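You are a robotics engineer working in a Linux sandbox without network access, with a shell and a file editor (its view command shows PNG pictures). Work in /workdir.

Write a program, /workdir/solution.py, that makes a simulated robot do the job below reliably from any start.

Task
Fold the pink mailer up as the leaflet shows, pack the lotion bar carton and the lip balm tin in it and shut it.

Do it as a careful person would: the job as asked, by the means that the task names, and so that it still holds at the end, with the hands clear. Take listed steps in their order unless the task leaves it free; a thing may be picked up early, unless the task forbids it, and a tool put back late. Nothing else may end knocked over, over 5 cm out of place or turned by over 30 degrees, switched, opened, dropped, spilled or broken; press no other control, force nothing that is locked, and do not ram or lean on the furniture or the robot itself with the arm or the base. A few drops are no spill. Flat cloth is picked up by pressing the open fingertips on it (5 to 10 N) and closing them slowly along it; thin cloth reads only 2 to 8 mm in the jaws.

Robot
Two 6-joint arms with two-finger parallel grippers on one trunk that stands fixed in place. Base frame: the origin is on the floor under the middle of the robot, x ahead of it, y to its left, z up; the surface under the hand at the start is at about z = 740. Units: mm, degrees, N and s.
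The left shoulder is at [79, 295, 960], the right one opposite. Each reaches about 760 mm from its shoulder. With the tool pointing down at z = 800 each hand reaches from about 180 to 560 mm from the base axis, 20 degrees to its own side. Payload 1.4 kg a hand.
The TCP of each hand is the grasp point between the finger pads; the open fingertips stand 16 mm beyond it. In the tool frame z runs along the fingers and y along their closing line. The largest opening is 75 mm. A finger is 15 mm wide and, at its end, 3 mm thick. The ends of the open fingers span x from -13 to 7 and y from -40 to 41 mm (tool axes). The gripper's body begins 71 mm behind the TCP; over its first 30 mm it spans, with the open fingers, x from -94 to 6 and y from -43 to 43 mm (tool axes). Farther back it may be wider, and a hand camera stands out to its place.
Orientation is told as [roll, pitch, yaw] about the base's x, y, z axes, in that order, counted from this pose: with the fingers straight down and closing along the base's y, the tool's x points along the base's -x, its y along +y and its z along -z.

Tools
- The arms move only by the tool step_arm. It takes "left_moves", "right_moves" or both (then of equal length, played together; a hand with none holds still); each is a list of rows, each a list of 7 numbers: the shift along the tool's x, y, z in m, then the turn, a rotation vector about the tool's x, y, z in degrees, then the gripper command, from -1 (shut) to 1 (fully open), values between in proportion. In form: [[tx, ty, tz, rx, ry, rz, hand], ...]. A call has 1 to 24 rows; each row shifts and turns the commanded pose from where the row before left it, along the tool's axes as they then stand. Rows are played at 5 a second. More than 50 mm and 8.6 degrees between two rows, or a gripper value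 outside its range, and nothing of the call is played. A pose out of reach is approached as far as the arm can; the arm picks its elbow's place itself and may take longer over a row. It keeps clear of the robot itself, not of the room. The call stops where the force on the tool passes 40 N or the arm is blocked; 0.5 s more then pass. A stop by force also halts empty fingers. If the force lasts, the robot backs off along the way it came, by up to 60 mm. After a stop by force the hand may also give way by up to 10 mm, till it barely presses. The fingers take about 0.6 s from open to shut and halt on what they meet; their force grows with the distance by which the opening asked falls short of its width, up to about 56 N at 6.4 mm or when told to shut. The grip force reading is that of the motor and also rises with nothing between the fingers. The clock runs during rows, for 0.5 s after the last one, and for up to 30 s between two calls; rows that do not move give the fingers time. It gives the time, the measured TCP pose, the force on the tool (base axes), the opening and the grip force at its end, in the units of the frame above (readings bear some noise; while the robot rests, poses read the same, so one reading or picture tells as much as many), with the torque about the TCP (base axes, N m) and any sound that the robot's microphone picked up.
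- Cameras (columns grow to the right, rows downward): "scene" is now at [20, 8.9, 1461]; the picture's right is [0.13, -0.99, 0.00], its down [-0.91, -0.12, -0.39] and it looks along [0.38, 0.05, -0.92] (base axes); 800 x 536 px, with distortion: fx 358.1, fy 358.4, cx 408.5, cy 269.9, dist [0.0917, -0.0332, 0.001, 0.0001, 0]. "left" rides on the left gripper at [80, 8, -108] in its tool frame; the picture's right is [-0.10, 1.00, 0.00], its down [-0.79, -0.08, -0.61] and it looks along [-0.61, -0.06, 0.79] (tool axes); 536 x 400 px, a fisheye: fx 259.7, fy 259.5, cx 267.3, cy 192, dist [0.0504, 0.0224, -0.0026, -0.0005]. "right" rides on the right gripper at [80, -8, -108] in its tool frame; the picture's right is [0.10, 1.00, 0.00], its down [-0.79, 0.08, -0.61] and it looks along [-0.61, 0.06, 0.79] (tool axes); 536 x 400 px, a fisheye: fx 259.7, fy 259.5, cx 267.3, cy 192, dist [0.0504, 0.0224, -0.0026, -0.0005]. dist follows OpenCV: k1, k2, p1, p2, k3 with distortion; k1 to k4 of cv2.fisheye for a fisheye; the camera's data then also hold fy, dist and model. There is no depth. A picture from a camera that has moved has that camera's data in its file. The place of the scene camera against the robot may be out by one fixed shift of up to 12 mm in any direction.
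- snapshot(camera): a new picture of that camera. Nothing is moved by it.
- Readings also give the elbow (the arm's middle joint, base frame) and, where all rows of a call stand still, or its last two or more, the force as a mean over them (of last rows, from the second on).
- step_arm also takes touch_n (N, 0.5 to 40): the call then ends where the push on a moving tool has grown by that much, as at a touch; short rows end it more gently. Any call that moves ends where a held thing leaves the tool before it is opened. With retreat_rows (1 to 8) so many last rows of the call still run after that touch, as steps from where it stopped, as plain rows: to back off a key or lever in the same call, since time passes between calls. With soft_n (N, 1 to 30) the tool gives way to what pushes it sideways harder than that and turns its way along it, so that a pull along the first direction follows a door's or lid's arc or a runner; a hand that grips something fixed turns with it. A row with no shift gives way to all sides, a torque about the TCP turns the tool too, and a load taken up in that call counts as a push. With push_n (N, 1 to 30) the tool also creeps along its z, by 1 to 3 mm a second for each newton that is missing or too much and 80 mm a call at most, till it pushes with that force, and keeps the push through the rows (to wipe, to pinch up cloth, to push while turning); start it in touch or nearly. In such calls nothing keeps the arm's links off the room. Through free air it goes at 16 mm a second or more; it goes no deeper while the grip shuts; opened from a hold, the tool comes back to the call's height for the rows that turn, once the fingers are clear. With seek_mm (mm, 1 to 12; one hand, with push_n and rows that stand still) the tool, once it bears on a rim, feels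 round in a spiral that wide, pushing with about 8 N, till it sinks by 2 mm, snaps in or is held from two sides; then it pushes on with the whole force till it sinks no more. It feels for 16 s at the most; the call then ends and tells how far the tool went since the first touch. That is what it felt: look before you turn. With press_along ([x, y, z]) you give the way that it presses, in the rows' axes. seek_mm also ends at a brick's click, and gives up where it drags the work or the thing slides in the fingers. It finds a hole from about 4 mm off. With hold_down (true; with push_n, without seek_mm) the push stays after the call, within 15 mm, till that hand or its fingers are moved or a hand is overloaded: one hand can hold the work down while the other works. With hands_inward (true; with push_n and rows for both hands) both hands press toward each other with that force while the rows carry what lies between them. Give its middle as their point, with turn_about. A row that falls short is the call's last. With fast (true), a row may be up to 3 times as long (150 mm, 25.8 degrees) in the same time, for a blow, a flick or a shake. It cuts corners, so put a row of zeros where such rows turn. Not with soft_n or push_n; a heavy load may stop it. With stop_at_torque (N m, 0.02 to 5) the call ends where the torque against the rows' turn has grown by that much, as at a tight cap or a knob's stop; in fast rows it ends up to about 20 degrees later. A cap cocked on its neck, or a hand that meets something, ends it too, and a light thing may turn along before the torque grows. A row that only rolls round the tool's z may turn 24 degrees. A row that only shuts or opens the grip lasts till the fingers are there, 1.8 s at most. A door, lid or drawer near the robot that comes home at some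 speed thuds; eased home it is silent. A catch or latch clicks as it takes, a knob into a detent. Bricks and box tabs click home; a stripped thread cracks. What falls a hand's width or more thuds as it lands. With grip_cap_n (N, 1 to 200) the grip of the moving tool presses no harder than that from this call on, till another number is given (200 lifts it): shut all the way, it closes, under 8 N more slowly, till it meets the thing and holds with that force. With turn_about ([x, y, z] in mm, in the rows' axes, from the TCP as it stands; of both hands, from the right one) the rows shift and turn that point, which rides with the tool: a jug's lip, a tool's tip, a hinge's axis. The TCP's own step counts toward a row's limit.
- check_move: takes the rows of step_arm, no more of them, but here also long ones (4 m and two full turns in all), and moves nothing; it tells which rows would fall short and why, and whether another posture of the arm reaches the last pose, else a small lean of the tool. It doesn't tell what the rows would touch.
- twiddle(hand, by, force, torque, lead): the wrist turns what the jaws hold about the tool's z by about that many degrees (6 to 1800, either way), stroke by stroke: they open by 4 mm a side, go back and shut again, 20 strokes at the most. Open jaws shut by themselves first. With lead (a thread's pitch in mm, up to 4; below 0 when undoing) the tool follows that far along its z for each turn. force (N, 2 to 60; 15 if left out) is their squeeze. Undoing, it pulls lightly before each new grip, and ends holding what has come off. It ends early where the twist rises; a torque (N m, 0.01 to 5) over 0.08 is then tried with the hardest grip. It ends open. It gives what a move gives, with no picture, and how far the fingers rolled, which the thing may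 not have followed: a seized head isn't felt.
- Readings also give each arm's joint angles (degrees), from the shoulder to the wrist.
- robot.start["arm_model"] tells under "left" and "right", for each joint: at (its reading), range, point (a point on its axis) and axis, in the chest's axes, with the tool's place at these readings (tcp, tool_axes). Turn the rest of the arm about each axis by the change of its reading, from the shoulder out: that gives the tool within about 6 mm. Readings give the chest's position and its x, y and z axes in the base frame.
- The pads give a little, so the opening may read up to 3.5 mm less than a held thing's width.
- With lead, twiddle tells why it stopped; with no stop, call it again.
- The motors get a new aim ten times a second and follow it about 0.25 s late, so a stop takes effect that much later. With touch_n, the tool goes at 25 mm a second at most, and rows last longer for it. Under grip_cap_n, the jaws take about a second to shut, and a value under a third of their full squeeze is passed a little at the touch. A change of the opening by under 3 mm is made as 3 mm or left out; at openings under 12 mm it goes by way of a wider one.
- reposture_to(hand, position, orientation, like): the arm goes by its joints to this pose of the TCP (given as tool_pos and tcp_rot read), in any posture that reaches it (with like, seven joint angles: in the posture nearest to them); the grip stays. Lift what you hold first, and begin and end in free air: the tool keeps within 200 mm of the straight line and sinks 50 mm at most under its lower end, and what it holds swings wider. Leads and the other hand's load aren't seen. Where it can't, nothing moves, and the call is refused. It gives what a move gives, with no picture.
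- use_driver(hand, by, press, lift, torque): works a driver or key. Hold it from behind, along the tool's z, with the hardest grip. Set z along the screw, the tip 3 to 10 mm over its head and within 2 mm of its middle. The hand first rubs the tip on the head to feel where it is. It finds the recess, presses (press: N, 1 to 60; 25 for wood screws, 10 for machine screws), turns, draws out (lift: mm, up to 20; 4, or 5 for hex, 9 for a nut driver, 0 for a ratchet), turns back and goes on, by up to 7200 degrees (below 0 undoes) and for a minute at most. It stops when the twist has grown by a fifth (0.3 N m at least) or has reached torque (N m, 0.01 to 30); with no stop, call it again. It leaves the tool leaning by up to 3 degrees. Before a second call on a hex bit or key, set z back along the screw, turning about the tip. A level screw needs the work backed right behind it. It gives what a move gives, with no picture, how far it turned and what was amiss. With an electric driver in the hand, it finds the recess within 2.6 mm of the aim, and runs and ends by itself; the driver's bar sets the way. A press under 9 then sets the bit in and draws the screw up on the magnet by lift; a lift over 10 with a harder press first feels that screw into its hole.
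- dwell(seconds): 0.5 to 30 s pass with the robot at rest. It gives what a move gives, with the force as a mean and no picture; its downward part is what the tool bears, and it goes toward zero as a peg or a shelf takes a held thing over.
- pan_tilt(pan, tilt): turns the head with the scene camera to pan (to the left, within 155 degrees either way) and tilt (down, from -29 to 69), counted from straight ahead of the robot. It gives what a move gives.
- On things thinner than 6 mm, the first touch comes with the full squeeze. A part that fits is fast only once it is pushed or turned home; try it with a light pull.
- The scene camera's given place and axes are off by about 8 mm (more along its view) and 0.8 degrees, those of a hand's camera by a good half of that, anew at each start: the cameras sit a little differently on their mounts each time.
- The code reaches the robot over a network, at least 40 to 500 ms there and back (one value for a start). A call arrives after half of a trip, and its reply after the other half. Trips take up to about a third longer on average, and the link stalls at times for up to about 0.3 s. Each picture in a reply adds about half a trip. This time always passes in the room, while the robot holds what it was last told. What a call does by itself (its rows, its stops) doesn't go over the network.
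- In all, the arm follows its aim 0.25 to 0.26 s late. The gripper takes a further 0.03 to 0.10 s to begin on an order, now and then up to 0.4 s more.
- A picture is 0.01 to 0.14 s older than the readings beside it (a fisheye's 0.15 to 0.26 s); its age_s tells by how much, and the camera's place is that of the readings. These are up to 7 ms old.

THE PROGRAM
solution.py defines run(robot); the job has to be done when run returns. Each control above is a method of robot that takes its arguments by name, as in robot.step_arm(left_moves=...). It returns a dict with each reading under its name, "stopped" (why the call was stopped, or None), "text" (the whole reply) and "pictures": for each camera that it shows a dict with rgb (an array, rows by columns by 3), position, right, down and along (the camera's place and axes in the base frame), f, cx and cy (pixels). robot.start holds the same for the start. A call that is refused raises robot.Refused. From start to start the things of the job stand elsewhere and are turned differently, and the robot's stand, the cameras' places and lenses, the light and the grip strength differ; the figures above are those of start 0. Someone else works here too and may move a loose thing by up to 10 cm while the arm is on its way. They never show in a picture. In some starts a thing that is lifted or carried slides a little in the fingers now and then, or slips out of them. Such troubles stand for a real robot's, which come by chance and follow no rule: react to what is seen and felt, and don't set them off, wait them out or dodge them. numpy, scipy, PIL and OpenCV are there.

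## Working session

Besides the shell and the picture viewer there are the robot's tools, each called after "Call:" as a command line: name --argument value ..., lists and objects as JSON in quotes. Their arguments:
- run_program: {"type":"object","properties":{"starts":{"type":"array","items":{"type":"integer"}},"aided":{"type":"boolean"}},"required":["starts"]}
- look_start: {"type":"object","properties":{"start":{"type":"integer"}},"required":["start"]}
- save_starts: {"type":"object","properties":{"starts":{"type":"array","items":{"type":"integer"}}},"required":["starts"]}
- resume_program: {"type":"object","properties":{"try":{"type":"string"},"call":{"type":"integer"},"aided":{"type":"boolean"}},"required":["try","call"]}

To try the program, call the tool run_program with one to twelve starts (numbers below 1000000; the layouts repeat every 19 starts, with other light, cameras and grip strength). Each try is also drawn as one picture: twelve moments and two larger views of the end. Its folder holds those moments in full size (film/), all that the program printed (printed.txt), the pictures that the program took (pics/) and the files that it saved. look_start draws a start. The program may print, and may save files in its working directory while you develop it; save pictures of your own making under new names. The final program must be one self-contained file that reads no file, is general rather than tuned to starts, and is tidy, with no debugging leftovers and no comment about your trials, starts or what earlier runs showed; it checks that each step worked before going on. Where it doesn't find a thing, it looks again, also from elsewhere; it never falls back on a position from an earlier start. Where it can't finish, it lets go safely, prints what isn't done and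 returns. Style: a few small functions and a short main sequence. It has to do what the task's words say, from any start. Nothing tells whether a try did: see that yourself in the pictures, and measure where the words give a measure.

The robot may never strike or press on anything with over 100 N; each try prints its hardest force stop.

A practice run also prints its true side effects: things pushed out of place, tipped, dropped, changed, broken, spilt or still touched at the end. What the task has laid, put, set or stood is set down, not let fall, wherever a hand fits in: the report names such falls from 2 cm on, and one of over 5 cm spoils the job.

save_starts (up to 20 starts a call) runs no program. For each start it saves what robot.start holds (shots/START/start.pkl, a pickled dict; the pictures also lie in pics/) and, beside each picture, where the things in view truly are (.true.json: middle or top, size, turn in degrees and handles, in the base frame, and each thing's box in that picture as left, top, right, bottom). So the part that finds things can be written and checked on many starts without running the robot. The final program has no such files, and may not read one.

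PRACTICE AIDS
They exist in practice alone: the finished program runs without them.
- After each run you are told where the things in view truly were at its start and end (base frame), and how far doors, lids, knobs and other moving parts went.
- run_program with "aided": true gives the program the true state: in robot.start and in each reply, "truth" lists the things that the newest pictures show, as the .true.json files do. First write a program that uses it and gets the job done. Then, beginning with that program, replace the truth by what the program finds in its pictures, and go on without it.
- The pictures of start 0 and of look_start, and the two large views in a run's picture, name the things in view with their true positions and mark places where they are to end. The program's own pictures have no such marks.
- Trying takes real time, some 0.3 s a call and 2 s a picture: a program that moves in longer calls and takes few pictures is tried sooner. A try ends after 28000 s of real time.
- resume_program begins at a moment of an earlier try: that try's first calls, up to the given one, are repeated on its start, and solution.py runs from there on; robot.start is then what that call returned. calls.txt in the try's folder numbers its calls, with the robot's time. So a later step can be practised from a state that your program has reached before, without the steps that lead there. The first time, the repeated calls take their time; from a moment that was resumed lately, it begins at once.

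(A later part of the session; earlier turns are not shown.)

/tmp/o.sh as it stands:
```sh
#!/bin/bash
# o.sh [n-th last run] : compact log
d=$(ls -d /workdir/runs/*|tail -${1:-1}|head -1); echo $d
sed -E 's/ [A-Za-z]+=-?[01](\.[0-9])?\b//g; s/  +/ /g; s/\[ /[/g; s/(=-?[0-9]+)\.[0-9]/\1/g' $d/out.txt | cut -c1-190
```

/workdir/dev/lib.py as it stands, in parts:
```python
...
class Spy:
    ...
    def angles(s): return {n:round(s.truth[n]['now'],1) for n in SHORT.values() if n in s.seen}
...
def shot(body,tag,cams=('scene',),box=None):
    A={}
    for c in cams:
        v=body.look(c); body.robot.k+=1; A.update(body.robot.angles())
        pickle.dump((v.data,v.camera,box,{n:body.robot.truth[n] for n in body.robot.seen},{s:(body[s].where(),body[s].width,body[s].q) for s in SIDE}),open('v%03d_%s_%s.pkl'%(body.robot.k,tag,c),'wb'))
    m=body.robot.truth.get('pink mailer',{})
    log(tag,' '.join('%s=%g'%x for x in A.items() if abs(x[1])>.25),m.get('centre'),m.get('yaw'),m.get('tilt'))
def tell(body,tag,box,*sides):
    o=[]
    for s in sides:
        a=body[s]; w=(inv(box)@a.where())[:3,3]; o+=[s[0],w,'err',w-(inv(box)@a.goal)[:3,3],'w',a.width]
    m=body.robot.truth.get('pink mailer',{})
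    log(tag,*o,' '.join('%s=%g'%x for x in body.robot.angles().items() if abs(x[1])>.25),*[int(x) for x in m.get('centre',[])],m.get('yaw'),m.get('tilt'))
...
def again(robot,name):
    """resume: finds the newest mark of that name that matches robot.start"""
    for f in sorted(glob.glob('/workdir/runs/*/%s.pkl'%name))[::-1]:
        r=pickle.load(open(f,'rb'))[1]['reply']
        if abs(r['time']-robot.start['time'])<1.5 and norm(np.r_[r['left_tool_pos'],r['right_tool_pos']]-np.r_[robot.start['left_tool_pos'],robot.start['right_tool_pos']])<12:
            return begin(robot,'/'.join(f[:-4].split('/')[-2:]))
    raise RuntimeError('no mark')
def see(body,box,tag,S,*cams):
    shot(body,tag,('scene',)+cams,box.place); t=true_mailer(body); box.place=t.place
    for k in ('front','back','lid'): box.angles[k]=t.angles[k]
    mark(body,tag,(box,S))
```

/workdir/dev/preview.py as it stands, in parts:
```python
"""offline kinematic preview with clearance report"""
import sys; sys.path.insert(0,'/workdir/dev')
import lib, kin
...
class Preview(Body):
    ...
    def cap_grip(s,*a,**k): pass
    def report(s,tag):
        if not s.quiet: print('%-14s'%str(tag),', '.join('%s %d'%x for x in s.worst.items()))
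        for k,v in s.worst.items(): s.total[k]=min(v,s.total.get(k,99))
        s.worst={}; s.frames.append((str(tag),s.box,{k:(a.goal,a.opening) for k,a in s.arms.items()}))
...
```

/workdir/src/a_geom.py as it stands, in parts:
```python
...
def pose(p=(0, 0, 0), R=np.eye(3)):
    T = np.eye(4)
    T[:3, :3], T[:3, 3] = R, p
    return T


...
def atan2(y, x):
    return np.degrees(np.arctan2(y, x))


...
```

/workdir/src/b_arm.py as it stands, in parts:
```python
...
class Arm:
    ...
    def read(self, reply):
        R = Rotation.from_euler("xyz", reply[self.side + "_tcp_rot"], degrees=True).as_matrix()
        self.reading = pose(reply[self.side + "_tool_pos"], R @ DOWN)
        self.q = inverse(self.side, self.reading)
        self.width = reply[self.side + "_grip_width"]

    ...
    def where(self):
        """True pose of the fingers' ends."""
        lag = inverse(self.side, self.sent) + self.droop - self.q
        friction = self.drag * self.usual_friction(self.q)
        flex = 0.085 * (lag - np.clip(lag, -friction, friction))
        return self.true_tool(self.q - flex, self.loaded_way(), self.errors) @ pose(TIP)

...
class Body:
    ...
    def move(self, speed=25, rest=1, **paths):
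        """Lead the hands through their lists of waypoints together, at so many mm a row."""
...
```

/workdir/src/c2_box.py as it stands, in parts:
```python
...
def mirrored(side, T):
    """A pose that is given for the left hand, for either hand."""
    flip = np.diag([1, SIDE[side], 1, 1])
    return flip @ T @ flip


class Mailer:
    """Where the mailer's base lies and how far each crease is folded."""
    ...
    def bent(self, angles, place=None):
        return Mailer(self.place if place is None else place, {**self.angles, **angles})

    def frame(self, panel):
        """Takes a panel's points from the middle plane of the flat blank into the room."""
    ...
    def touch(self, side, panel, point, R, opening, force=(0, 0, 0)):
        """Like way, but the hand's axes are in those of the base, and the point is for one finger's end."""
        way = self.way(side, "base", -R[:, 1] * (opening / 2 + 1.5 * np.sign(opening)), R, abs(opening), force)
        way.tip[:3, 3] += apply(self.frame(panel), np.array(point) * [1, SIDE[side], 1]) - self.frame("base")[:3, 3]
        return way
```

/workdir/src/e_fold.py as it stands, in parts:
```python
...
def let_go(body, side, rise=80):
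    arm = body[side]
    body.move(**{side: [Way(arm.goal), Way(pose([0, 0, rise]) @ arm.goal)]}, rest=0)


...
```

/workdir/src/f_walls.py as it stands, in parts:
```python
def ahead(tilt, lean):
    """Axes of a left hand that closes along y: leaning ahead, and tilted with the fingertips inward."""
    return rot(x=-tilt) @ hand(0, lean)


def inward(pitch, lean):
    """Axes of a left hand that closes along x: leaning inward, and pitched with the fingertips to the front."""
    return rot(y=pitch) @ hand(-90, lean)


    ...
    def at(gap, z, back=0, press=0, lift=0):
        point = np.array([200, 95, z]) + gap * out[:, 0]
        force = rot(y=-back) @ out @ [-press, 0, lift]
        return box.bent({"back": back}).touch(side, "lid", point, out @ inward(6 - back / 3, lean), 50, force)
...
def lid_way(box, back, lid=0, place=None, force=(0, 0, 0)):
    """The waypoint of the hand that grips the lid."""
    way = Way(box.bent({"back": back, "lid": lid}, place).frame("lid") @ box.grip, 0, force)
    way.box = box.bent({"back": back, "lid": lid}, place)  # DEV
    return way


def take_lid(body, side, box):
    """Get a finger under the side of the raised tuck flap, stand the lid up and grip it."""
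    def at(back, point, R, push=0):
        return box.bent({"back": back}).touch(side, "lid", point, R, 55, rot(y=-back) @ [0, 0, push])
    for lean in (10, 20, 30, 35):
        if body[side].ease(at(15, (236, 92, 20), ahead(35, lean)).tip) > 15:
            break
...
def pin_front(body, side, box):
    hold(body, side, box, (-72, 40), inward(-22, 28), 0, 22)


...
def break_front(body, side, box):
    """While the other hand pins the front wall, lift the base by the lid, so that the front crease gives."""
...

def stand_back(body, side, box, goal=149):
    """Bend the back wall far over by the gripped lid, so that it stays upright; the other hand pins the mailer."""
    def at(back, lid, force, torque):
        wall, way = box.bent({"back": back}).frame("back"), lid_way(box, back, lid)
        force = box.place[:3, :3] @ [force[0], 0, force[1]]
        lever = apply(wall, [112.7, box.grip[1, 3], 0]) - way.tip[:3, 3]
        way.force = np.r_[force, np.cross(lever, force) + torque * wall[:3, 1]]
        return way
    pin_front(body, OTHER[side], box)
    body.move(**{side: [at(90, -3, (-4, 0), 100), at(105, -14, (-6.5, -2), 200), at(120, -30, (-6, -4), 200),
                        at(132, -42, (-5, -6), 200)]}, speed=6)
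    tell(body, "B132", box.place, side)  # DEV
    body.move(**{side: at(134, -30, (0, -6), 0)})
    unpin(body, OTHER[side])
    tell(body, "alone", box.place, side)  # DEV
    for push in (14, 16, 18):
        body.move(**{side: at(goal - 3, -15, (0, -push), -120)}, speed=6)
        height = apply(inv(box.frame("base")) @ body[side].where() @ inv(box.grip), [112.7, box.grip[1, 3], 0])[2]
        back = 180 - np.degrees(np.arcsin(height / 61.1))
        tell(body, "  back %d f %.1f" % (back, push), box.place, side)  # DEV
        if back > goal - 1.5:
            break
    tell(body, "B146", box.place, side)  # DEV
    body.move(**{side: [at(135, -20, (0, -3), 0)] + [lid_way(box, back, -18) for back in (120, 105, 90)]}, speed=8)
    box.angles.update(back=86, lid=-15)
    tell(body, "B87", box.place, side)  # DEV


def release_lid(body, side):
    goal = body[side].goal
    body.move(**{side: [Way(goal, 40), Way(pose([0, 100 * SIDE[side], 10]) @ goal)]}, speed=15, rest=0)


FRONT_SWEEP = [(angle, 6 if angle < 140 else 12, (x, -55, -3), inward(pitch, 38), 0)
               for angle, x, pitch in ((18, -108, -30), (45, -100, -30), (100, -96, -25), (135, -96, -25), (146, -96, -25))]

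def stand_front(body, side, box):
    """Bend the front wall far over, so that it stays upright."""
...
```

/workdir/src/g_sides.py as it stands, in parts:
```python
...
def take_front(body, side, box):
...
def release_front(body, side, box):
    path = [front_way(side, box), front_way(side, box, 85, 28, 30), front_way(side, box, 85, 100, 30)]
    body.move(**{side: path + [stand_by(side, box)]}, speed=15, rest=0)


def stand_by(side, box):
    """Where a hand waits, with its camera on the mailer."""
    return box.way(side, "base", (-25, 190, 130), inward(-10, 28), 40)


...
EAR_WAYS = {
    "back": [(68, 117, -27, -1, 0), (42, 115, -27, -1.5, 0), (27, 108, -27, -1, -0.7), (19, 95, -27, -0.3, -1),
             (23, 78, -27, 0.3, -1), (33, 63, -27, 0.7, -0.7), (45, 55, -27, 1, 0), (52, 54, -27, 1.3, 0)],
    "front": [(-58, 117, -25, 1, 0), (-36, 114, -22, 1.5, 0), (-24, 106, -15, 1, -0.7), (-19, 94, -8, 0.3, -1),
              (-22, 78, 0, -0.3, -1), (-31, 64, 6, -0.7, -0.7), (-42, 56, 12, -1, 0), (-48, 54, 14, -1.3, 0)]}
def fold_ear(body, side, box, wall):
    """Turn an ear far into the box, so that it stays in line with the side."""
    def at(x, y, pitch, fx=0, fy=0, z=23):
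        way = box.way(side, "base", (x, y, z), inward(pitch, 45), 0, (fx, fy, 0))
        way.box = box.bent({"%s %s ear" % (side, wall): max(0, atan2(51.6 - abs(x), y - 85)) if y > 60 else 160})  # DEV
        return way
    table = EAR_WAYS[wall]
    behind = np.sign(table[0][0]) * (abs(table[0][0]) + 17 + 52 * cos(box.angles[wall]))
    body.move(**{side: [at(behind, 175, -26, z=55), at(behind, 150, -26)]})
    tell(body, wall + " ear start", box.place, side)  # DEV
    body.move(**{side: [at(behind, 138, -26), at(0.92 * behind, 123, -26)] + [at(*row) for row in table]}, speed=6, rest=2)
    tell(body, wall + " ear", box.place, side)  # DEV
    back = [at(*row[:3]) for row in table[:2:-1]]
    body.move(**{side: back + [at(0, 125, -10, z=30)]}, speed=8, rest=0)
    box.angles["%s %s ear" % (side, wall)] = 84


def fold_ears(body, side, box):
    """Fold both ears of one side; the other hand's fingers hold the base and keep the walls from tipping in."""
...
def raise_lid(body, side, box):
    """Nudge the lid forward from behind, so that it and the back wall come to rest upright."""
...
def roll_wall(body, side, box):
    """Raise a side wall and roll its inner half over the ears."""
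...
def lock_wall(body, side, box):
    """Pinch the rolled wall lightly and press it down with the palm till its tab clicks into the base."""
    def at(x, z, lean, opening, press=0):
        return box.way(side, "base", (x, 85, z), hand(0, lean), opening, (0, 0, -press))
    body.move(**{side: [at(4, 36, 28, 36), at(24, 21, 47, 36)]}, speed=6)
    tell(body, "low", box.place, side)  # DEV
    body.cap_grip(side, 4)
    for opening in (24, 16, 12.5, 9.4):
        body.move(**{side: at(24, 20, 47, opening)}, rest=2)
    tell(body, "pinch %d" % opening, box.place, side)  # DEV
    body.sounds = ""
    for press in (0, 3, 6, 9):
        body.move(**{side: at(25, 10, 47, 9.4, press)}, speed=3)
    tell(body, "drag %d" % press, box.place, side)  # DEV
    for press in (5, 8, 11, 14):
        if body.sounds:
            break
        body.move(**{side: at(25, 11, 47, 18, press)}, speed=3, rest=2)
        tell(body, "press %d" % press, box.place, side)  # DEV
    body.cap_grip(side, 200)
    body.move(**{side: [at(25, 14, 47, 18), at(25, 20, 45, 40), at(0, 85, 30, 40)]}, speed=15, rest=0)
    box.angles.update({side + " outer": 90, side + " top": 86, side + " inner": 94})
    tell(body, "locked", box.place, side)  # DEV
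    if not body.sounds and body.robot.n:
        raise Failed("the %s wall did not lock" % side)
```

Call:
resume_program --try "058_start7" --call 131 --aided true

```text
start 7: the program ran to its end; ended at 401 s after 83 calls; force stops 0; side effects: mailer front is still touched; picture: runs/064_start7/film.png
truly, at the start (base frame, mm): pink mailer middle [451.0, -112.0, 741.0], turned -119.0 degrees; lotion bar carton middle [564.0, 212.0, 749.0], turned -99.0 degrees; pink mailer inside top [454.0, -114.0, 743.0], turned -119.0 degrees; lip balm tin middle [575.0, -368.0, 748.0], turned -84.0 degrees; pink mailer right inner wall middle [360.0, -274.0, 741.0], turned to -0.0 degrees (shut 90.0, open 0.0); pink mailer right wall top middle [376.0, -245.0, 741.0], turned to -0.0 degrees (shut 90.0, open 0.0); pink mailer right outer wall middle [393.0, -216.0, 741.0], turned to -0.0 degrees (shut 90.0, open 0.0); pink mailer right back ear middle [469.0, -245.0, 741.0], turned to 0.0 degrees (shut 90.0, open 0.0)
truly, at the end (base frame, mm): pink mailer middle [442.0, 6.0, 742.0], turned -93.0 degrees; lotion bar carton middle [564.0, 212.0, 749.0], turned -99.0 degrees; pink mailer inside top [446.0, 6.0, 743.0], turned -93.0 degrees; lip balm tin middle [575.0, -368.0, 748.0], turned -84.0 degrees; pink mailer left front ear middle [415.0, 94.0, 772.0], turned to 85.1 degrees (shut 90.0, open 0.0); pink mailer right inner wall middle [438.0, -92.0, 806.0], turned to 66.4 degrees (shut 90.0, open 0.0); pink mailer front wall middle [389.0, 8.0, 772.0], turned to 87.2 degrees (shut 90.0, open 0.0); pink mailer right wall top middle [436.0, -120.0, 793.0], turned to 42.2 degrees (shut 90.0, open 0.0); pink mailer right front ear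 middle [408.0, -79.0, 772.0], turned to 86.1 degrees (shut 90.0, open 0.0); pink mailer right back ear middle [472.0, -82.0, 774.0], turned to 87.5 degrees (shut 90.0, open 0.0); pink mailer right outer wall middle [437.0, -101.0, 766.0], turned to 51.7 degrees (shut 90.0, open 0.0); pink mailer left outer wall middle [447.0, 125.0, 742.0], turned to 0.8 degrees (shut 90.0, open 0.0); pink mailer right lid wing middle [520.0, -97.0, 847.0], turned to 1.0 degrees (shut 90.0, open 0.0); pink mailer left back ear middle [480.0, 91.0, 774.0], turned to 86.0 degrees (shut 90.0, open 0.0); pink mailer left wall top middle [449.0, 158.0, 742.0], turned to 0.5 degrees (shut 90.0, open 0.0); pink mailer lid middle [525.0, 2.0, 847.0], turned to -15.9 degrees (shut 90.0, open 0.0)
truly, parts that move: pink mailer right inner wall turns from 90 (shut) to 0 (open) degrees: -0 at the start, -0 to 112.8 on the way, 66.4 at the end; pink mailer right wall top turns from 90 (shut) to 0 (open) degrees: -0 at the start, -0.5 to 76.2 on the way, 42.2 at the end; pink mailer right outer wall turns from 90 (shut) to 0 (open) degrees: -0 at the start, -0 to 90.2 on the way, 51.7 at the end; pink mailer right back ear turns from 90 (shut) to 0 (open) degrees: 0 at the start, -7.2 to 166.2 on the way, 87.5 at the end; pink mailer right front ear turns from 90 (shut) to 0 (open) degrees: -2.4 at the start, -2.4 to 163.4 on the way, 86.1 at the end; pink mailer right lid wing turns from 90 (shut) to 0 (open) degrees: 1.1 at the start, 1 to 1.1 on the way, 1 at the end; pink mailer front wall turns from 90 (shut) to 0 (open) degrees: 83.3 at the start, 67.7 to 92.7 on the way, 87.2 at the end; pink mailer lid turns from 90 (shut) to 0 (open) degrees: -15.2 at the start, -20.8 to -12.1 on the way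, -15.9 at the end
```

```bash
/tmp/o.sh | grep -vE 'sweep|held|hold' | sed -E 's/([0-9])\.[0-9]/\1/g'
```

```text
/workdir/runs/064_start7
go Lfe=-2 Lbe=-7 Rfe=-2 Rbe=-7 F=83 [440, 1, 742] -93 0
MARK go call 135 t 236
back ear start r [88 -149 25] err [-4 0 1] w 0 F=83 B=80 lid=-15 Lfe=-2 Lbe=-7 Rbe=-7 440 1 741 -93 0
back ear r [51 -53 27] err [-0 0 2] w 0 F=83 B=60 lid=-20 Lfe=-2 Lbe=-7 Rfe=-2 Rbe=166 440 1 741 -93 0
front ear start r [-84 -148 23] err [-3 1 -0] w 0 F=83 B=60 Lfe=-2 Lbe=-7 Rfe=-2 Rbe=88 440 1 741 -93 0
front ear r [-45 -57. 24] err [2 -3. 0] w 0 F=68 B=60 Lfe=-2 Lbe=-7 Rfe=163 Rbe=88 440 1 741 -93 0
ears done r [-26 -189. 133. ] err [-1 1. 1] w 40 F=68 Lfe=-2 Lbe=-7 Rfe=86 Rbe=88 440 1 741 -93 0
rightears F=68 Lfe=-2 Lbe=-7 Rfe=86 Rbe=88 [440, 1, 741] -93 0
MARK rightears call 153 t 277
back ear start l [108 142 25] err [-2. -7 0] w 0 F=68 B=60 Lbe=-7 Rfe=86 Rbe=88 440 1 741 -93 0
back ear l [52 56 27] err [0 2 3] w 0 F=68 B=58 lid=-20 Lfe=-2 Lbe=162 Rfe=86 Rbe=88 440 1 741 -93 0
front ear start l [-97 148 23] err [-3 -1 -1] w 0 F=68 B=60 Lfe=-2 Lbe=86 Rfe=86 Rbe=88 440 1 741 -93 0
front ear l [-45 57 26] err [2 3 1] w 0 F=68 B=60 Lfe=161 Lbe=86 Rfe=86 Rbe=88 440 1 741 -93 0
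ears done l [-22 191 133] err [2 1 1] w 39 F=68 Lfe=85 Lbe=86 Rfe=86 Rbe=88 440 1 741 -93 0
leftears F=68 Lfe=85 Lbe=86 Rfe=86 Rbe=88 [440, 1, 741] -93 0
MARK leftears call 171 t 319
behind lid r [196 -60 100] err [-0 -10 -0] w 0 F=86 B=60 lid=-20 Lfe=85 Lbe=86 Rfe=86 Rbe=88 442 3 742 -92 0
lid pushed r [64 -62 168. ] err [2 -12 -13] w 0 F=92 B=92 lid=-12 Lfe=85 Lbe=86 Rfe=86 Rbe=88 442 3 747 -92 6
lidup F=87 B=81 lid=-15 Lfe=85 Lbe=86 Rfe=86 [441, 2, 742] -93 0
MARK lidup call 187 t 348
lifted l [-52. 65 45] err [1 2 -2] w 2 F=81 B=80 lid=-15 Lfe=85 Lbe=86 Lo=3 Rfe=86 441 11 756 -93 7
under r [-9. -200 20] err [-5. -0 -1] w 0 F=81 B=79 Lfe=85 Lbe=86 Lo=3 Rfe=86 Rbe=88 441 10 756 -93 8
lowered r [-4 -200 21] err [-0 -0 0] w 0 l [-49 60 33] err [3 2 4. ] w 2 F=87 B=79 Lfe=85 Lbe=86 Rfe=86 Rbe=88 Ro=9 Rt=5 Ri=5 442 7 742 -93 0
roll ((50, 8, 3), 42, 45, 0, 1) r [-5. -153 88] err [-1. -0 -1] w 0 F=87 B=79 Lfe=85 Lbe=86 Rfe=86 Rbe=88 Ro=47 Rt=8 Ri=7 442 7 742 -93 0
roll ((90, 55, 10), 25, 0, 50, 1) r [-1 -79 84] err [2 7 6. ] w 49 F=87 B=79 lid=-15 Lfe=85 Lbe=86 Rfe=89 Rbe=89 Ro=90 Rt=51 Ri=10 442 7 741 -93 0
roll ((90, 90, 15), 16, 0, 34, 5) r [-2 -78 60] err [1 5 0] w 32 F=87 B=79 lid=-15 Lfe=85 Lbe=86 Rfe=89 Rbe=89 Ro=88 Rt=69 Ri=48 442 7 741 -93 0
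roll ((90, 90, 65), 27, 0, 22, 3) r [-2 -78 44] err [1 2 5] w 21 F=87 B=80 lid=-15 Lfe=85 Lbe=86 Rfe=89 Rbe=89 Ro=88 Rt=76 Ri=80 442 6 741 -93 0
rightrolled F=87 B=80 lid=-15 Lfe=85 Lbe=86 Rfe=89 Rbe=89 Ro=88 Rt=76 Ri=80 [442, 6, 741] -93 0
MARK rightrolled call 197 t 374
low r [22 -73 26] err [-1 11 3] w 36 F=87 B=80 Lfe=85 Lbe=86 Rfe=89 Rbe=89 Ro=88 Rt=70 Ri=78 442 6 741 -93 0
pinch 9 r [24 -84 25] err [0 0 3] w 9 F=87 B=80 Lfe=85 Lbe=86 Rfe=89 Rbe=89 Ro=90 Rt=67 Ri=112 442 6 741 -92 0
drag 9 r [28 -84 18] err [3 0 7] w 9 F=87 B=81 Lfe=85 Lbe=86 Rfe=89 Rbe=89 Ro=90 Rt=68 Ri=111 442 6 742 -92 0
press 5 r [28 -81 16] err [3 3 4] w 18 F=87 B=81 Lfe=85 Lbe=86 Rfe=89 Rbe=89 Ro=89 Rt=72 Ri=97 442 6 742 -92 0
press 8 r [29 -81 17] err [4 3 4] w 18 F=87 B=81 Lfe=85 Lbe=86 Rfe=89 Rbe=89 Ro=89 Rt=72 Ri=97 442 6 742 -92 0
press 11 r [28 -82. 17] err [3 3. 4] w 18 F=87 B=81 Lfe=85 Lbe=86 Rfe=89 Rbe=89 Ro=89 Rt=73 Ri=97 442 6 742 -92 0
press 14 r [28 -82. 17] err [3 3. 5. ] w 18 F=87 B=81 Lfe=85 Lbe=86 Rfe=89 Rbe=89 Ro=89 Rt=74 Ri=96 442 6 742 -92 0
locked r [5 -80 89] err [5 4 2] w 40 F=87 lid=-15 Lfe=85 Lbe=86 Rfe=86 Rbe=87 Ro=51 Rt=42 Ri=66 442 6 742 -93 0
File "solution.py", line 12, in run | lock_wall(body,s,box) | File "g_sides.py", line 134, in lock_wall | raise Failed("the %s wall did not lock" % side)
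lib.Failed: the right wall did not lock
```

```bash
cd /workdir; python - <<'E'
import re
p='src/f_walls.py'; s=open(p).read()
a=s.index('    for push in (14, 16, 18):'); b=s.index('    body.move(**{side: [at(135, -20')
s=s[:a]+'''    body.move(**{side: at(145, -15, (0, -12), -120)}, speed=6)
    tell(body, "B145", box.place, side)  # DEV
    body.move(**{other: [thumb(145, 0, 70), thumb(145, 0, 12)]})
    body.move(**{other: thumb(145, 3)}, speed=4)
    for push in (8, 12, 16, 19, 22):
        back = min(goal, 145 + 0.7 * push)
        body.move(**{side: at(back, -15, (0, -10), -120), other: thumb(back, push)}, speed=4, rest=2)
        x, _, z = (inv(box.frame("base")) @ body[other].where())[:3, 3]
        tell(body, "back %d f %.1f" % (atan2(z, x - 51.6) + 3, push), box.place, side, other)  # DEV
        if atan2(z, x - 51.6) + 3 > goal - 1:
            break
    body.move(**{side: at(150, -15, (0, -8), -60), other: [thumb(150, 0), thumb(145, 0, 70)]}, rest=0)
    body.move(**{other: box.way(other, "base", (-20, 230, 110), inward(0, 30))}, speed=35, rest=0)
    tell(body, "B146", box.place, side)  # DEV
'''+s[b:]
s=s.replace('''        return way
    pin_front(body, OTHER[side], box)
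    body.move(**{side: [at(90''','''        return way

    def thumb(back, push, above=0):
        way = box.bent({"back": back, "lid": -15}).touch(other, "back", (105, 62, -3), inward(8, 34), 0, (-push / 4, 0, -push))
        way.tip[2, 3] += above
        return way
    other = OTHER[side]
    pin_front(body, OTHER[side], box)
    body.move(**{side: [at(90''').replace('goal=149','goal=159')
s=s.replace('(146, -96, -25))]','(150, -96, -25))]').replace('6 if angle < 140 else 12','6 if angle < 140 else 14')
open(p,'w').write(s)
E
cat > /tmp/t2.py <<'E'
import sys; sys.path.insert(0,'/workdir/dev')
from preview import *
b=Preview(); b.sounds=''; box=b.box=Mailer(pose([440,0,TABLE])); S,O='left','right'
box.grip = mirrored(S, pose([184, 50, 0], ahead(90, -38))); b.move(left=lid_way(box,75,10)); b.worst={}
stand_back(b,S,box); break_front(b,S,box); release_lid(b,S); b.report('free'); stand_front(b,O,box)
E
python /tmp/t2.py | sed -E 's/. tip\/(base|lid|front) -[0-9]+,? ?//g' | cut -c1-200
cat > solution.py <<'E'
import sys; sys.path.insert(0,'/workdir/dev')
from lib import *
@quiet
def run(robot):
    body,(box,S)=again(robot,'pinned'); O=OTHER[S]; shot(body,'go'); let_go(body,O,30)
    stand_back(body,S,box); see(body,box,'back',S)
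    break_front(body,S,box); release_lid(body,S); see(body,box,'broken',S,S,O)
    stand_front(body,O,box); let_go(body,S); body.move(**{s:stand_by(s,box) for s in SIDE}); see(body,box,'front',S,S,O)
    for s in (S,O): fold_ears(body,s,box); see(body,box,s+'ears',S,S,O)
    for s in (S,O):
        o=OTHER[s]; take_front(body,o,box); see(body,box,s+'held',s,s)
        if s==S: raise_lid(body,s,box); body.move(**{s:stand_by(s,box)}); see(body,box,'lidup',s,s)
        assert body.robot.truth['B']['now']>78
        roll_wall(body,s,box); see(body,box,s+'rolled',s,s,o)
        lock_wall(body,s,box)
        body.move(**{s:stand_by(s,box)}); release_front(body,o,box); see(body,box,s+'wall',s,s,o)
E
```

```text
B132           l finger/tuck -10, l finger/left wing -1, 
alone          
B145           
back 150 f 8.0 r tip/back -10, l tip/tuck -6, l finger/lid -10, l finger/tuck -22, l finger/left wing -2
back 153 f 12.0 l tip/tuck -6, l finger/lid -10, l finger/tuck -22, l finger/left wing -2, r tip/back -10, l plate* 28
back 155 f 16.0 l plate* 14, l tip/tuck -6, l finger/lid -10, l finger/tuck -22, l finger/left wing -2, r tip/back -9, l plate 29
back 158 f 19.0 l plate 18, l plate* 4, l tip/tuck -6, l finger/lid -10, l finger/tuck -22, l finger/left wing -2, r tip/back -9, l J4 8
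B146           l plate 24, l plate* 16, l finger/lid -10, r tip/back -12, l tip/tuck -5, l finger/tuck -22, l finger/left wing -3, r tip/right wing -23, r finger/right wing -10
B87            far -604, l J4 8
F65            l tip/tuck -6, l finger/lid -10, l finger/tuck -22, l finger/left wing -3, far -593
down           far -577
free           far -577, l J4 9
before F       l tip/left inner -8
F146           l tip/left inner -8, hands 45
F free         hands 51, l tip/left inner -8
```

```bash
cd /workdir; sed -i 's/at(back, -15, (0, -10), -120), other/at(back, 128 - back, (0, -6), 0), other/; s/at(150, -15, (0, -8), -60)/at(146, -20, (0, -6), 0)/; s/box.bent({"back": back, "lid": -15}).touch(other/box.bent({"back": back, "lid": 128 - back}).touch(other/' src/f_walls.py; python /tmp/t2.py | sed -E 's/. (tip|finger)\/(base|lid|front|tuck) -[0-9]+,? ?//g' | cut -c1-200 | head -9
```

```text
B132           l finger/left wing -1, 
alone          
B145           
back 150 f 8.0 l finger/left wing -2, r tip/back -10
back 153 f 12.0 l finger/left wing -2, r tip/back -10
back 155 f 16.0 l finger/left wing -2, r tip/back -9
back 158 f 19.0 r tip/back -9
B146           l finger/left wing -3, r tip/back -12, r tip/right wing -22, r finger/right wing -11
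B87            far -604, l J4 8
```

Call:
resume_program --try "056_start7" --call 85 --aided true

```text
start 7: the program ran to its end; ended at 243 s after 52 calls; force stops 0; side effects: mailer front is still touched; mailer right inner is still touched; picture: runs/065_start7/film.png
truly, at the start (base frame, mm): pink mailer middle [451.0, -112.0, 741.0], turned -119.0 degrees; lotion bar carton middle [564.0, 212.0, 749.0], turned -99.0 degrees; pink mailer inside top [454.0, -114.0, 743.0], turned -119.0 degrees; lip balm tin middle [575.0, -368.0, 748.0], turned -84.0 degrees; pink mailer right inner wall middle [360.0, -274.0, 741.0], turned to -0.0 degrees (shut 90.0, open 0.0); pink mailer right wall top middle [376.0, -245.0, 741.0], turned to -0.0 degrees (shut 90.0, open 0.0); pink mailer right outer wall middle [393.0, -216.0, 741.0], turned to -0.0 degrees (shut 90.0, open 0.0); pink mailer right back ear middle [469.0, -245.0, 741.0], turned to 0.0 degrees (shut 90.0, open 0.0)
truly, at the end (base frame, mm): pink mailer middle [441.0, 1.0, 741.0], turned -92.0 degrees; lotion bar carton middle [564.0, 212.0, 749.0], turned -99.0 degrees; pink mailer inside top [445.0, 1.0, 743.0], turned -92.0 degrees; lip balm tin middle [575.0, -368.0, 748.0], turned -84.0 degrees; pink mailer right wall top middle [437.0, -152.0, 741.0], turned to -0.5 degrees (shut 90.0, open 0.0); pink mailer right inner wall middle [436.0, -185.0, 741.0], turned to 0.5 degrees (shut 90.0, open 0.0); pink mailer right outer wall middle [438.0, -118.0, 742.0], turned to 0.0 degrees (shut 90.0, open 0.0); pink mailer front wall middle [415.0, 2.0, 758.0], turned to 147.6 degrees (shut 90.0, open 0.0); pink mailer right front ear middle [406.0, -104.0, 765.0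], turned to -25.3 degrees (shut 90.0, open 0.0); pink mailer back wall middle [491.0, -1.0, 772.0], turned to 92.7 degrees (shut 90.0, open 0.0); pink mailer right back ear middle [502.0, -104.0, 771.0], turned to -37.6 degrees (shut 90.0, open 0.0); pink mailer right lid wing middle [496.0, -100.0, 851.0], turned to 1.1 degrees (shut 90.0, open 0.0); pink mailer lid middle [500.0, -1.0, 851.0], turned to -14.4 degrees (shut 90.0, open 0.0); pink mailer left front ear middle [412.0, 107.0, 765.0], turned to -25.3 degrees (shut 90.0, open 0.0); pink mailer left back ear middle [508.0, 102.0, 771.0], turned to -37.6 degrees (shut 90.0, open 0.0); pink mailer left outer wall middle [444.0, 120.0, 741.0], turned to -0.0 degrees (shut 90.0, open 0.0)
truly, parts that move: pink mailer right inner wall turns from 90 (shut) to 0 (open) degrees: -0 at the start, -0 to 0.5 on the way, 0.5 at the end; pink mailer right wall top turns from 90 (shut) to 0 (open) degrees: -0 at the start, -0.5 to -0 on the way, -0.5 at the end; pink mailer right outer wall turns from 90 (shut) to 0 (open) degrees: -0 at the start, -0 to 0.9 on the way, 0 at the end; pink mailer right back ear turns from 90 (shut) to 0 (open) degrees: 0 at the start, -74.7 to 0 on the way, -37.6 at the end; pink mailer front wall turns from 90 (shut) to 0 (open) degrees: 1.5 at the start, -0 to 147.6 on the way, 147.6 at the end; pink mailer right lid wing turns from 90 (shut) to 0 (open) degrees: 1.1 at the start, 1.1 to 1.1 on the way, 1.1 at the end; pink mailer lid turns from 90 (shut) to 0 (open) degrees: 9.3 at the start, -46.1 to 9.3 on the way, -14.4 at the end; pink mailer tuck flap turns from 90 (shut) to 0 (open) degrees: 0 at the start, -0.3 to 0 on the way, -0.3 at the end
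```

```bash
/tmp/o.sh | grep -vE 'sweep [0-9][0-9] |sweep 1[0-3]|held|hold|ear start|done' | sed -E 's/([0-9])\.[0-9]/\1/g'
```

```text
/workdir/runs/065_start7
go B=73 lid=9 [435, 3, 743] -90 1
B132 r [8 -50 116] err [-2 0 -2] w 2 B=136 lid=-46 435 3 741 -90 0
alone r [-9 -51. 114] err [-1 -0 -0] w 2 B=135 lid=-31 Rbe=-2 435 3 741 -90 0
B145 r [-42 -50 93] err [2. -0 2. ] w 2 B=142 lid=-11 Rbe=-12 435 3 741 -90 0
back 146 f 8 r [-46 -49 87] err [-0 1. 0. ] w 2 l [5 62 35] err [-0 0 4] w 0 B=150 lid=-21 Lbe=-31 Rbe=-31 435 3 741 -90 0
back 148 f 12 r [-46 -50 86] err [0 0 1] w 2 l [4 62 33] err [-0 0 5] w 0 B=152 lid=-23 Lbe=-40 Rbe=-40 435 3 741 -90 0
back 152 f 16 r [-48 -50 82. ] err [-0 0 -0] w 2 l [2 63 30] err [-1 1 4] w 0 B=156 lid=-27 Lbe=-55 Rbe=-55 435 3 741 -90 0
back 158 f 19 r [-50 -50 77] err [-1 0 -3] w 2 l [-0 63 24] err [-3 1 0] w 0 B=162 lid=-34 Lbe=-74 Rbe=-74 434 2 741 -91 0
B146 r [-49. -50 86] err [-7 0 -7] w 2 B=155 lid=-30 Rbe=-58 431 1 741 -91 0
B87 r [78. -49 132] err [4 0 2] w 2 B=91 lid=-18 Rbe=-37 443 2 742 -91 0
back B=91 lid=-18 Rbe=-37 [441, 2, 742] -91 0
MARK back call 104 t 188
F65 r [-68 -56 199] err [19 -5 3] w 2 F=53 B=68 lid=-3 Lbe=-37 Lo=2 Rbe=-37 413 -7 783 -96 54
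down r [61 -50 134] err [0 0. 2] w 2 B=92 lid=-14 Rbe=-37 441 1 742 -92 0
broken lid=-14 Rbe=-37 [441, 1, 741] -92 0
MARK broken call 115 t 211
before F l [-126 -48 7] err [-8 6 -6] w 0 F=22 B=92 lid=-14 Rbe=-37 441 1 742 -92 0
 sweep 141 136 f 3 l [-103 -60 -7] err [-7 -5 -4] w 0 F=137 B=92 lid=-14 Lfe=-2 Lbe=-37 Rfe=-2 Rbe=-37 441 1 741 -92 0
 sweep 150 138 f 4 l [-102 -60 -11] err [-6 -5 -8] w 0 F=141 B=92 lid=-14 Lfe=-7 Lbe=-37 Rfe=-7 Rbe=-37 441 1 741 -92 0
 sweep 150 141 f 5 l [-103. -60 -10. ] err [-7. -5 -7. ] w 0 F=143 B=92 lid=-14 Lfe=-12 Lbe=-37 Rfe=-12 Rbe=-37 441 1 741 -92 0
 sweep 150 142 f 7 l [-103 -59 -8] err [-7 -4 -5] w 0 F=144 B=92 lid=-14 Lfe=-16 Lbe=-37 Rfe=-16 Rbe=-37 441 1 741 -92 0
 sweep 150 143 f 8 l [-103 -60 -7] err [-7 -5 -4] w 0 F=145 B=92 lid=-14 Lfe=-19 Lbe=-37 Rfe=-19 Rbe=-37 441 1 741 -92 0
 sweep 150 145 f 9 l [-103 -60. -6] err [-7 -5. -3] w 0 F=146 B=92 lid=-14 Lfe=-21 Lbe=-37 Rfe=-21 Rbe=-37 441 1 741 -92 0
 sweep 150 145 f 10 l [-103 -60. -6] err [-7 -5. -3] w 0 F=147 B=92 lid=-14 Lfe=-24 Lbe=-37 Rfe=-24 Rbe=-37 441 1 741 -92 0
stuck F=147 B=92 lid=-14 Lfe=-25 Lbe=-37 Rfe=-25 Rbe=-37 [441, 1, 741] -92 0
File "f_walls.py", line 158, in stand_front | sweep(body, side, box, "front", FRONT_SWEEP) | File "e_fold.py", line 45, in sweep | raise Failed("the %s did not fold" % panel)
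lib.Failed: the front did not fold
```

```bash
cd /workdir; python - <<'E'
p='src/f_walls.py'; s=open(p).read()
s=s.replace('goal=159','goal=155').replace('(8, 12, 16, 19, 22)','(8, 11, 13, 15, 17, 19, 21)').replace('atan2(z, x - 51.6) + 3','atan2(z, x - 51.6) + 7').replace('> goal - 1:','> goal - 1.5:')
s=s.replace('(150, -96, -25))]','(147, -96, -25))]')
open(p,'w').write(s)
p='src/g_sides.py'; s=open(p).read()
s=s.replace('''(abs(table[0][0]) + 17 + 52 * cos(box.angles[wall]))''','''(abs(table[0][0]) + 13 + 52 * cos(box.angles[wall]) - 45 * sin(min(box.angles[ear], -4)))''')
s=s.replace('''    table = EAR_WAYS[wall]
''','''    table, ear = EAR_WAYS[wall], "%s %s ear" % (side, wall)
''').replace('''box.angles["%s %s ear" % (side, wall)] = 84''','box.angles[ear] = 86')
open(p,'w').write(s)
E
sed -i "s/for k in ('front','back','lid'): box.angles/for k in ['front','back','lid']+[k for k in PANELS if 'ear' in k]: box.angles/" dev/lib.py
```

```text
(no output)
```

Call:
resume_program --try "056_start7" --call 85 --aided true

```text
start 7: the program ran to its end; ended at 421 s after 132 calls; force stops 0; side effects: mailer front is still touched; picture: runs/066_start7/film.png
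truly, at the start (base frame, mm): pink mailer middle [451.0, -112.0, 741.0], turned -119.0 degrees; lotion bar carton middle [564.0, 212.0, 749.0], turned -99.0 degrees; pink mailer inside top [454.0, -114.0, 743.0], turned -119.0 degrees; lip balm tin middle [575.0, -368.0, 748.0], turned -84.0 degrees; pink mailer right inner wall middle [360.0, -274.0, 741.0], turned to -0.0 degrees (shut 90.0, open 0.0); pink mailer right wall top middle [376.0, -245.0, 741.0], turned to -0.0 degrees (shut 90.0, open 0.0); pink mailer right outer wall middle [393.0, -216.0, 741.0], turned to -0.0 degrees (shut 90.0, open 0.0); pink mailer right back ear middle [469.0, -245.0, 741.0], turned to 0.0 degrees (shut 90.0, open 0.0)
truly, at the end (base frame, mm): pink mailer middle [441.0, 5.0, 742.0], turned -91.0 degrees; lotion bar carton middle [564.0, 212.0, 749.0], turned -99.0 degrees; pink mailer inside top [445.0, 5.0, 743.0], turned -91.0 degrees; lip balm tin middle [575.0, -368.0, 748.0], turned -84.0 degrees; pink mailer left front ear middle [412.0, 92.0, 772.0], turned to 85.2 degrees (shut 90.0, open 0.0); pink mailer right inner wall middle [440.0, -91.0, 805.0], turned to 51.9 degrees (shut 90.0, open 0.0); pink mailer right wall top middle [440.0, -120.0, 792.0], turned to 57.3 degrees (shut 90.0, open 0.0); pink mailer front wall middle [388.0, 6.0, 772.0], turned to 87.4 degrees (shut 90.0, open 0.0); pink mailer right front ear middle [410.0, -80.0, 772.0], turned to 88.6 degrees (shut 90.0, open 0.0); pink mailer right outer wall middle [440.0, -102.0, 765.0], turned to 51.3 degrees (shut 90.0, open 0.0); pink mailer right lid wing middle [511.0, -95.0, 850.0], turned to 1.3 degrees (shut 90.0, open 0.0); pink mailer left back ear middle [473.0, 90.0, 772.0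], turned to 89.0 degrees (shut 90.0, open 0.0); pink mailer left outer wall middle [442.0, 124.0, 742.0], turned to 0.8 degrees (shut 90.0, open 0.0); pink mailer lid middle [512.0, 4.0, 850.0], turned to -14.9 degrees (shut 90.0, open 0.0); pink mailer left wall top middle [443.0, 158.0, 742.0], turned to 0.9 degrees (shut 90.0, open 0.0); pink mailer back wall middle [494.0, 5.0, 772.0], turned to 86.6 degrees (shut 90.0, open 0.0)
truly, parts that move: pink mailer right inner wall turns from 90 (shut) to 0 (open) degrees: -0 at the start, -0 to 97 on the way, 51.9 at the end; pink mailer right wall top turns from 90 (shut) to 0 (open) degrees: -0 at the start, -0.5 to 98.2 on the way, 57.3 at the end; pink mailer right outer wall turns from 90 (shut) to 0 (open) degrees: -0 at the start, -0.3 to 90.3 on the way, 51.3 at the end; pink mailer right back ear turns from 90 (shut) to 0 (open) degrees: 0 at the start, -48.3 to 172 on the way, 89.3 at the end; pink mailer front wall turns from 90 (shut) to 0 (open) degrees: 1.5 at the start, -0 to 144.3 on the way, 87.4 at the end; pink mailer right lid wing turns from 90 (shut) to 0 (open) degrees: 1.1 at the start, 1 to 1.4 on the way, 1.3 at the end; pink mailer lid turns from 90 (shut) to 0 (open) degrees: 9.3 at the start, -46 to 9.3 on the way, -14.9 at the end; pink mailer tuck flap turns from 90 (shut) to 0 (open) degrees: 0 at the start, -0.5 to 0 on the way, -0 at the end
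```

```bash
/tmp/o.sh | grep -vE 'sweep|held|hold|ear start|done' | sed -E 's/([0-9])\.[0-9]/\1/g' | tail -n +6
```

```text
back 150 f 8 r [-46 -50. 87] err [-0 0 0. ] w 2 l [6 63 34] err [-0 1 4] w 0 B=149 lid=-20 Lbe=-31 Rbe=-31 435 3 741 -90 0
back 152 f 11 r [-46 -50 86] err [0 0 1. ] w 2 l [5 63. 33] err [-0. 1. 4] w 0 B=151 lid=-22 Lbe=-38 Rbe=-38 435 3 741 -90 0
back 154 f 13 r [-47 -50 84] err [-0 0 -0] w 2 l [3 63 31] err [-1. 1 4. ] w 0 B=154 lid=-25 Lbe=-48 Rbe=-48 435 3 741 -90 0
B146 r [-45 -49 88] err [-4 1 -4] w 2 B=151 lid=-26 Rbe=-45 433 2 741 -91 0
B87 r [77 -49 132] err [3 1 2] w 2 B=90 lid=-17 Rbe=-24 441 3 742 -91 0
back B=90 lid=-17 Lbe=-24 Rbe=-24 [439, 3, 742] -91 0
MARK back call 103 t 186
F65 r [-68 -56 199] err [20 -5 2] w 2 F=52 B=68 lid=-3 Lbe=-24 Rbe=-24 411 -5 783 -96 53
down r [61 -49 134] err [0 1 2] w 2 B=92 lid=-13 Rbe=-24 439 3 742 -92 0
broken lid=-14 Rbe=-24 [439, 3, 741] -92 0
MARK broken call 114 t 209
before F l [-125 -48 6] err [-7 6 -7. ] w 0 F=23 B=88 lid=-14 Rbe=-24 439 3 742 -92 0
F146 l [-11. -59 33] err [5. -4 5] w 0 F=144 B=88 lid=-14 Lfe=-16 Lbe=-24 Rfe=-16 Rbe=-24 441 3 741 -92 0
F free l [-74 -59 120] err [4 -3 8] w 0 F=84 B=88 lid=-14 Lfe=-3 Rfe=-3 Rbe=-24 441 3 742 -92 0
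front Lfe=-3 Lbe=-24 Rfe=-3 Rbe=-24 [441, 3, 742] -92 0
MARK front call 139 t 248
back ear r [50 -54 25] err [-1 -0 1] w 0 F=84 B=75 lid=-18 Lfe=-3 Lbe=-24 Rfe=-3 Rbe=172 442 3 741 -92 0
front ear r [-46 -56 23] err [1 -2 -1] w 0 F=70 B=75 Lfe=-3 Lbe=-24 Rfe=170 Rbe=91 442 3 741 -91 0
rightears F=70 Lfe=-3 Lbe=-24 Rfe=89 Rbe=91 [442, 3, 741] -91 0
MARK rightears call 157 t 290
back ear l [55 56. 29] err [3 2. 4] w 0 F=70 B=63 lid=-20 Lfe=-3 Lbe=168 Rfe=89 Rbe=91 442 3 741 -92 0
front ear l [-44 57 25] err [3 3 1] w 0 F=68 B=65 Lfe=161 Lbe=89 Rfe=89 Rbe=91 442 3 741 -92 0
leftears Lfe=85 Lbe=89 Rfe=89 Rbe=91 [442, 3, 741] -92 0
MARK leftears call 175 t 333
behind lid r [189 -60 115] err [3. -10 -0] w 0 F=86 B=66 lid=-20 Lfe=85 Lbe=89 Rfe=89 Rbe=91 443 5 742 -90 0
lid pushed r [65 -55 181] err [3 -5 -0] w 0 F=91 B=92 lid=-7 Lfe=85 Lbe=89 Rfe=89 442 5 746 -90 4
lidup F=87 B=89 lid=-14 Lfe=85 Lbe=89 Rfe=89 [442, 5, 742] -90 0
MARK lidup call 191 t 361
lifted l [-52 65 46] err [0 3 -1] w 2 F=80 B=87 Lfe=85 Lbe=89 Lo=3 Rfe=89 441 9 758 -90 8
under r [-8 -199 19] err [-4 1 -2] w 0 F=80 B=87 Lfe=85 Lbe=89 Lo=3 Rfe=89 Rbe=91 441 9 758 -90 8
lowered r [-4 -198 19] err [-0 1 -1] w 0 l [-51 60 32] err [1 2 3] w 2 F=87 B=87 Lfe=85 Lbe=89 Rfe=89 Rbe=91 Ro=11 Rt=5 Ri=5 441 6 742 -90 0
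roll ((50, 8, 3), 42, 45, 0, 1) r [-5 -152 87] err [-1 0 -2] w 0 F=87 B=87 Lfe=85 Lbe=89 Rfe=89 Rbe=91 Ro=49 Rt=7 Ri=6 441 6 742 -90 0
roll ((90, 55, 10), 25, 0, 50, 1) r [-2 -78 83] err [1 8 4] w 49 F=87 lid=-14 Lfe=85 Lbe=89 Rfe=89 Rbe=91 Ro=90 Rt=54 Ri=11 441 6 741 -90 0
roll ((90, 90, 15), 16, 0, 34, 5) r [-3 -80 63] err [0 3 3] w 32 F=87 B=87 Lfe=85 Lbe=89 Rfe=89 Rbe=91 Ro=82 Rt=92 Ri=12 441 6 741 -90 0
roll ((90, 90, 65), 27, 0, 22, 3) r [-2 -80 47] err [1 -0 8] w 22 F=87 B=87 Lfe=85 Lbe=89 Rfe=89 Rbe=89 Ro=88 Rt=95 Ri=54 441 6 741 -90 0
rightrolled F=87 B=87 lid=-14 Lfe=85 Lbe=89 Rfe=89 Rbe=89 Ro=88 Rt=98 Ri=57 [441, 6, 741] -90 0
MARK rightrolled call 201 t 386
low r [20 -75 24] err [-3 9 1] w 36 F=87 B=87 lid=-14 Lfe=85 Lbe=89 Rfe=89 Ro=88 Rt=97 Ri=53 441 6 742 -90 0
pinch 9 r [24 -80 24] err [0 4 3] w 23 F=87 B=87 lid=-14 Lfe=85 Lbe=89 Rfe=89 Ro=89 Rt=97 Ri=64 441 6 741 -90 0
drag 9 r [27 -76 21] err [2 8 10] w 24 F=87 B=87 lid=-14 Lfe=85 Lbe=89 Rfe=89 Ro=89 Rt=96 Ri=64 441 6 741 -90 0
press 5 r [27 -77 20] err [2 7 7] w 24 F=87 B=87 lid=-14 Lfe=85 Lbe=89 Rfe=89 Ro=89 Rt=96 Ri=64 441 6 741 -90 0
press 8 r [28. -77 21] err [3. 7 8] w 24 F=87 B=87 lid=-14 Lfe=85 Lbe=89 Rfe=89 Ro=89 Rt=96 Ri=64 441 6 741 -90 0
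press 11 r [27 -78. 21. ] err [2 7. 8] w 24 F=87 B=87 lid=-14 Lfe=85 Lbe=89 Rfe=89 Ro=89 Rt=96 Ri=64 441 6 741 -90 0
press 14 r [28 -77 21] err [3 7 9] w 24 F=87 B=87 lid=-14 Lfe=85 Lbe=89 Rfe=89 Ro=89 Rt=96 Ri=64 441 6 741 -90 0
locked r [5. -82. 84] err [5. 3. -1] w 40 F=87 B=86 lid=-14 Lfe=85 Lbe=89 Rfe=88 Ro=51 Rt=57 Ri=51 441 5 742 -91 0
File "solution.py", line 15, in run | lock_wall(body,s,box) | File "g_sides.py", line 134, in lock_wall | raise Failed("the %s wall did not lock" % side)
lib.Failed: the right wall did not lock
```

```bash
cd /workdir; python - <<'E'
p='src/g_sides.py'; s=open(p).read()
s=s.replace('body.cap_grip(side, 4)','body.cap_grip(side, 24)').replace('''    tell(body, "pinch %d"''','''        tell(body, "pinch %d"''').replace('''    tell(body, "drag %d"''','''        tell(body, "drag %d"''')
s=s.replace('''    body.sounds = ""
    for press in (0, 3''','''    for press in (0, 3''').replace('''    for opening in (24''','''    body.sounds = ""
    for opening in (24''')
open(p,'w').write(s)
E
cat > solution.py <<'E'
import sys; sys.path.insert(0,'/workdir/dev')
from lib import *
@quiet
def run(robot):
    body,(box,S)=again(robot,'rightrolled'); O=OTHER[S]; shot(body,'go')
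    for s in (S,O):
        o=OTHER[s]
        if s==O:
            take_front(body,o,box); see(body,box,s+'held',s,s)
            roll_wall(body,s,box); see(body,box,s+'rolled',s,s,o)
        lock_wall(body,s,box)
        body.move(**{s:stand_by(s,box)}); release_front(body,o,box); see(body,box,s+'wall',s,s,o)
E
```

```text
(no output)
```

Call:
resume_program --try "066_start7" --call 201 --aided true

```text
start 7: the program ran to its end; ended at 476 s after 54 calls; force stops 0; side effects: mailer front is still touched; picture: runs/067_start7/film.png
truly, at the start (base frame, mm): pink mailer middle [451.0, -112.0, 741.0], turned -119.0 degrees; lotion bar carton middle [564.0, 212.0, 749.0], turned -99.0 degrees; pink mailer inside top [454.0, -114.0, 743.0], turned -119.0 degrees; lip balm tin middle [575.0, -368.0, 748.0], turned -84.0 degrees; pink mailer right inner wall middle [360.0, -274.0, 741.0], turned to -0.0 degrees (shut 90.0, open 0.0); pink mailer right wall top middle [376.0, -245.0, 741.0], turned to -0.0 degrees (shut 90.0, open 0.0); pink mailer right outer wall middle [393.0, -216.0, 741.0], turned to -0.0 degrees (shut 90.0, open 0.0); pink mailer right back ear middle [469.0, -245.0, 741.0], turned to 0.0 degrees (shut 90.0, open 0.0)
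truly, at the end (base frame, mm): pink mailer middle [463.0, -5.0, 743.0], turned -88.0 degrees; lotion bar carton middle [564.0, 212.0, 749.0], turned -99.0 degrees; pink mailer inside top [467.0, -5.0, 744.0], turned -88.0 degrees; pink mailer right inner wall middle [465.0, -87.0, 774.0], turned to 86.7 degrees (shut 90.0, open 0.0); pink mailer right wall top middle [464.0, -91.0, 804.0], turned to 92.7 degrees (shut 90.0, open 0.0); pink mailer right outer wall middle [465.0, -94.0, 773.0], turned to 89.5 degrees (shut 90.0, open 0.0); pink mailer front wall middle [410.0, -7.0, 772.0], turned to 88.1 degrees (shut 90.0, open 0.0); pink mailer left lid wing middle [525.0, 96.0, 853.0], turned to -0.0 degrees (shut 90.0, open 0.0); pink mailer lid middle [528.0, -3.0, 853.0], turned to -16.3 degrees (shut 90.0, open 0.0); pink mailer tuck flap middle [550.0, -3.0, 927.0], turned to -0.0 degrees (shut 90.0, open 0.0); pink mailer left back ear middle [490.0, 88.0, 773.0], turned to 70.0 degrees (shut 90.0, open 0.0); pink mailer back wall middle [514.0, -4.0, 775.0], turned to 88.6 degrees (shut 90.0, open 0.0); pink mailer left front ear middle [429.0, 81.0, 772.0], turned to 83.9 degrees (shut 90.0, open 0.0); pink mailer right lid wing middle [531.0, -103.0, 853.0], turned to 1.3 degrees (shut 90.0, open 0.0); pink mailer left outer wall middle [459.0, 113.0, 743.0], turned to 0.3 degrees (shut 90.0, open 0.0); pink mailer left wall top middle [458.0, 147.0, 743.0], turned to 1.0 degrees (shut 90.0, open 0.0)
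truly, parts that move: pink mailer right inner wall turns from 90 (shut) to 0 (open) degrees: -0 at the start, -0 to 108.4 on the way, 86.7 at the end; pink mailer right wall top turns from 90 (shut) to 0 (open) degrees: -0 at the start, -0.5 to 98.1 on the way, 92.7 at the end; pink mailer right outer wall turns from 90 (shut) to 0 (open) degrees: -0 at the start, -0.3 to 90.4 on the way, 89.5 at the end; pink mailer right back ear turns from 90 (shut) to 0 (open) degrees: 0 at the start, -48.3 to 172 on the way, 89.4 at the end; pink mailer front wall turns from 90 (shut) to 0 (open) degrees: 1.5 at the start, -0 to 144.3 on the way, 88.1 at the end; pink mailer right lid wing turns from 90 (shut) to 0 (open) degrees: 1.1 at the start, 1 to 1.4 on the way, 1.3 at the end; pink mailer lid turns from 90 (shut) to 0 (open) degrees: 9.3 at the start, -46 to 9.3 on the way, -16.3 at the end; pink mailer tuck flap turns from 90 (shut) to 0 (open) degrees: 0 at the start, -0.5 to 0 on the way, -0 at the end
```

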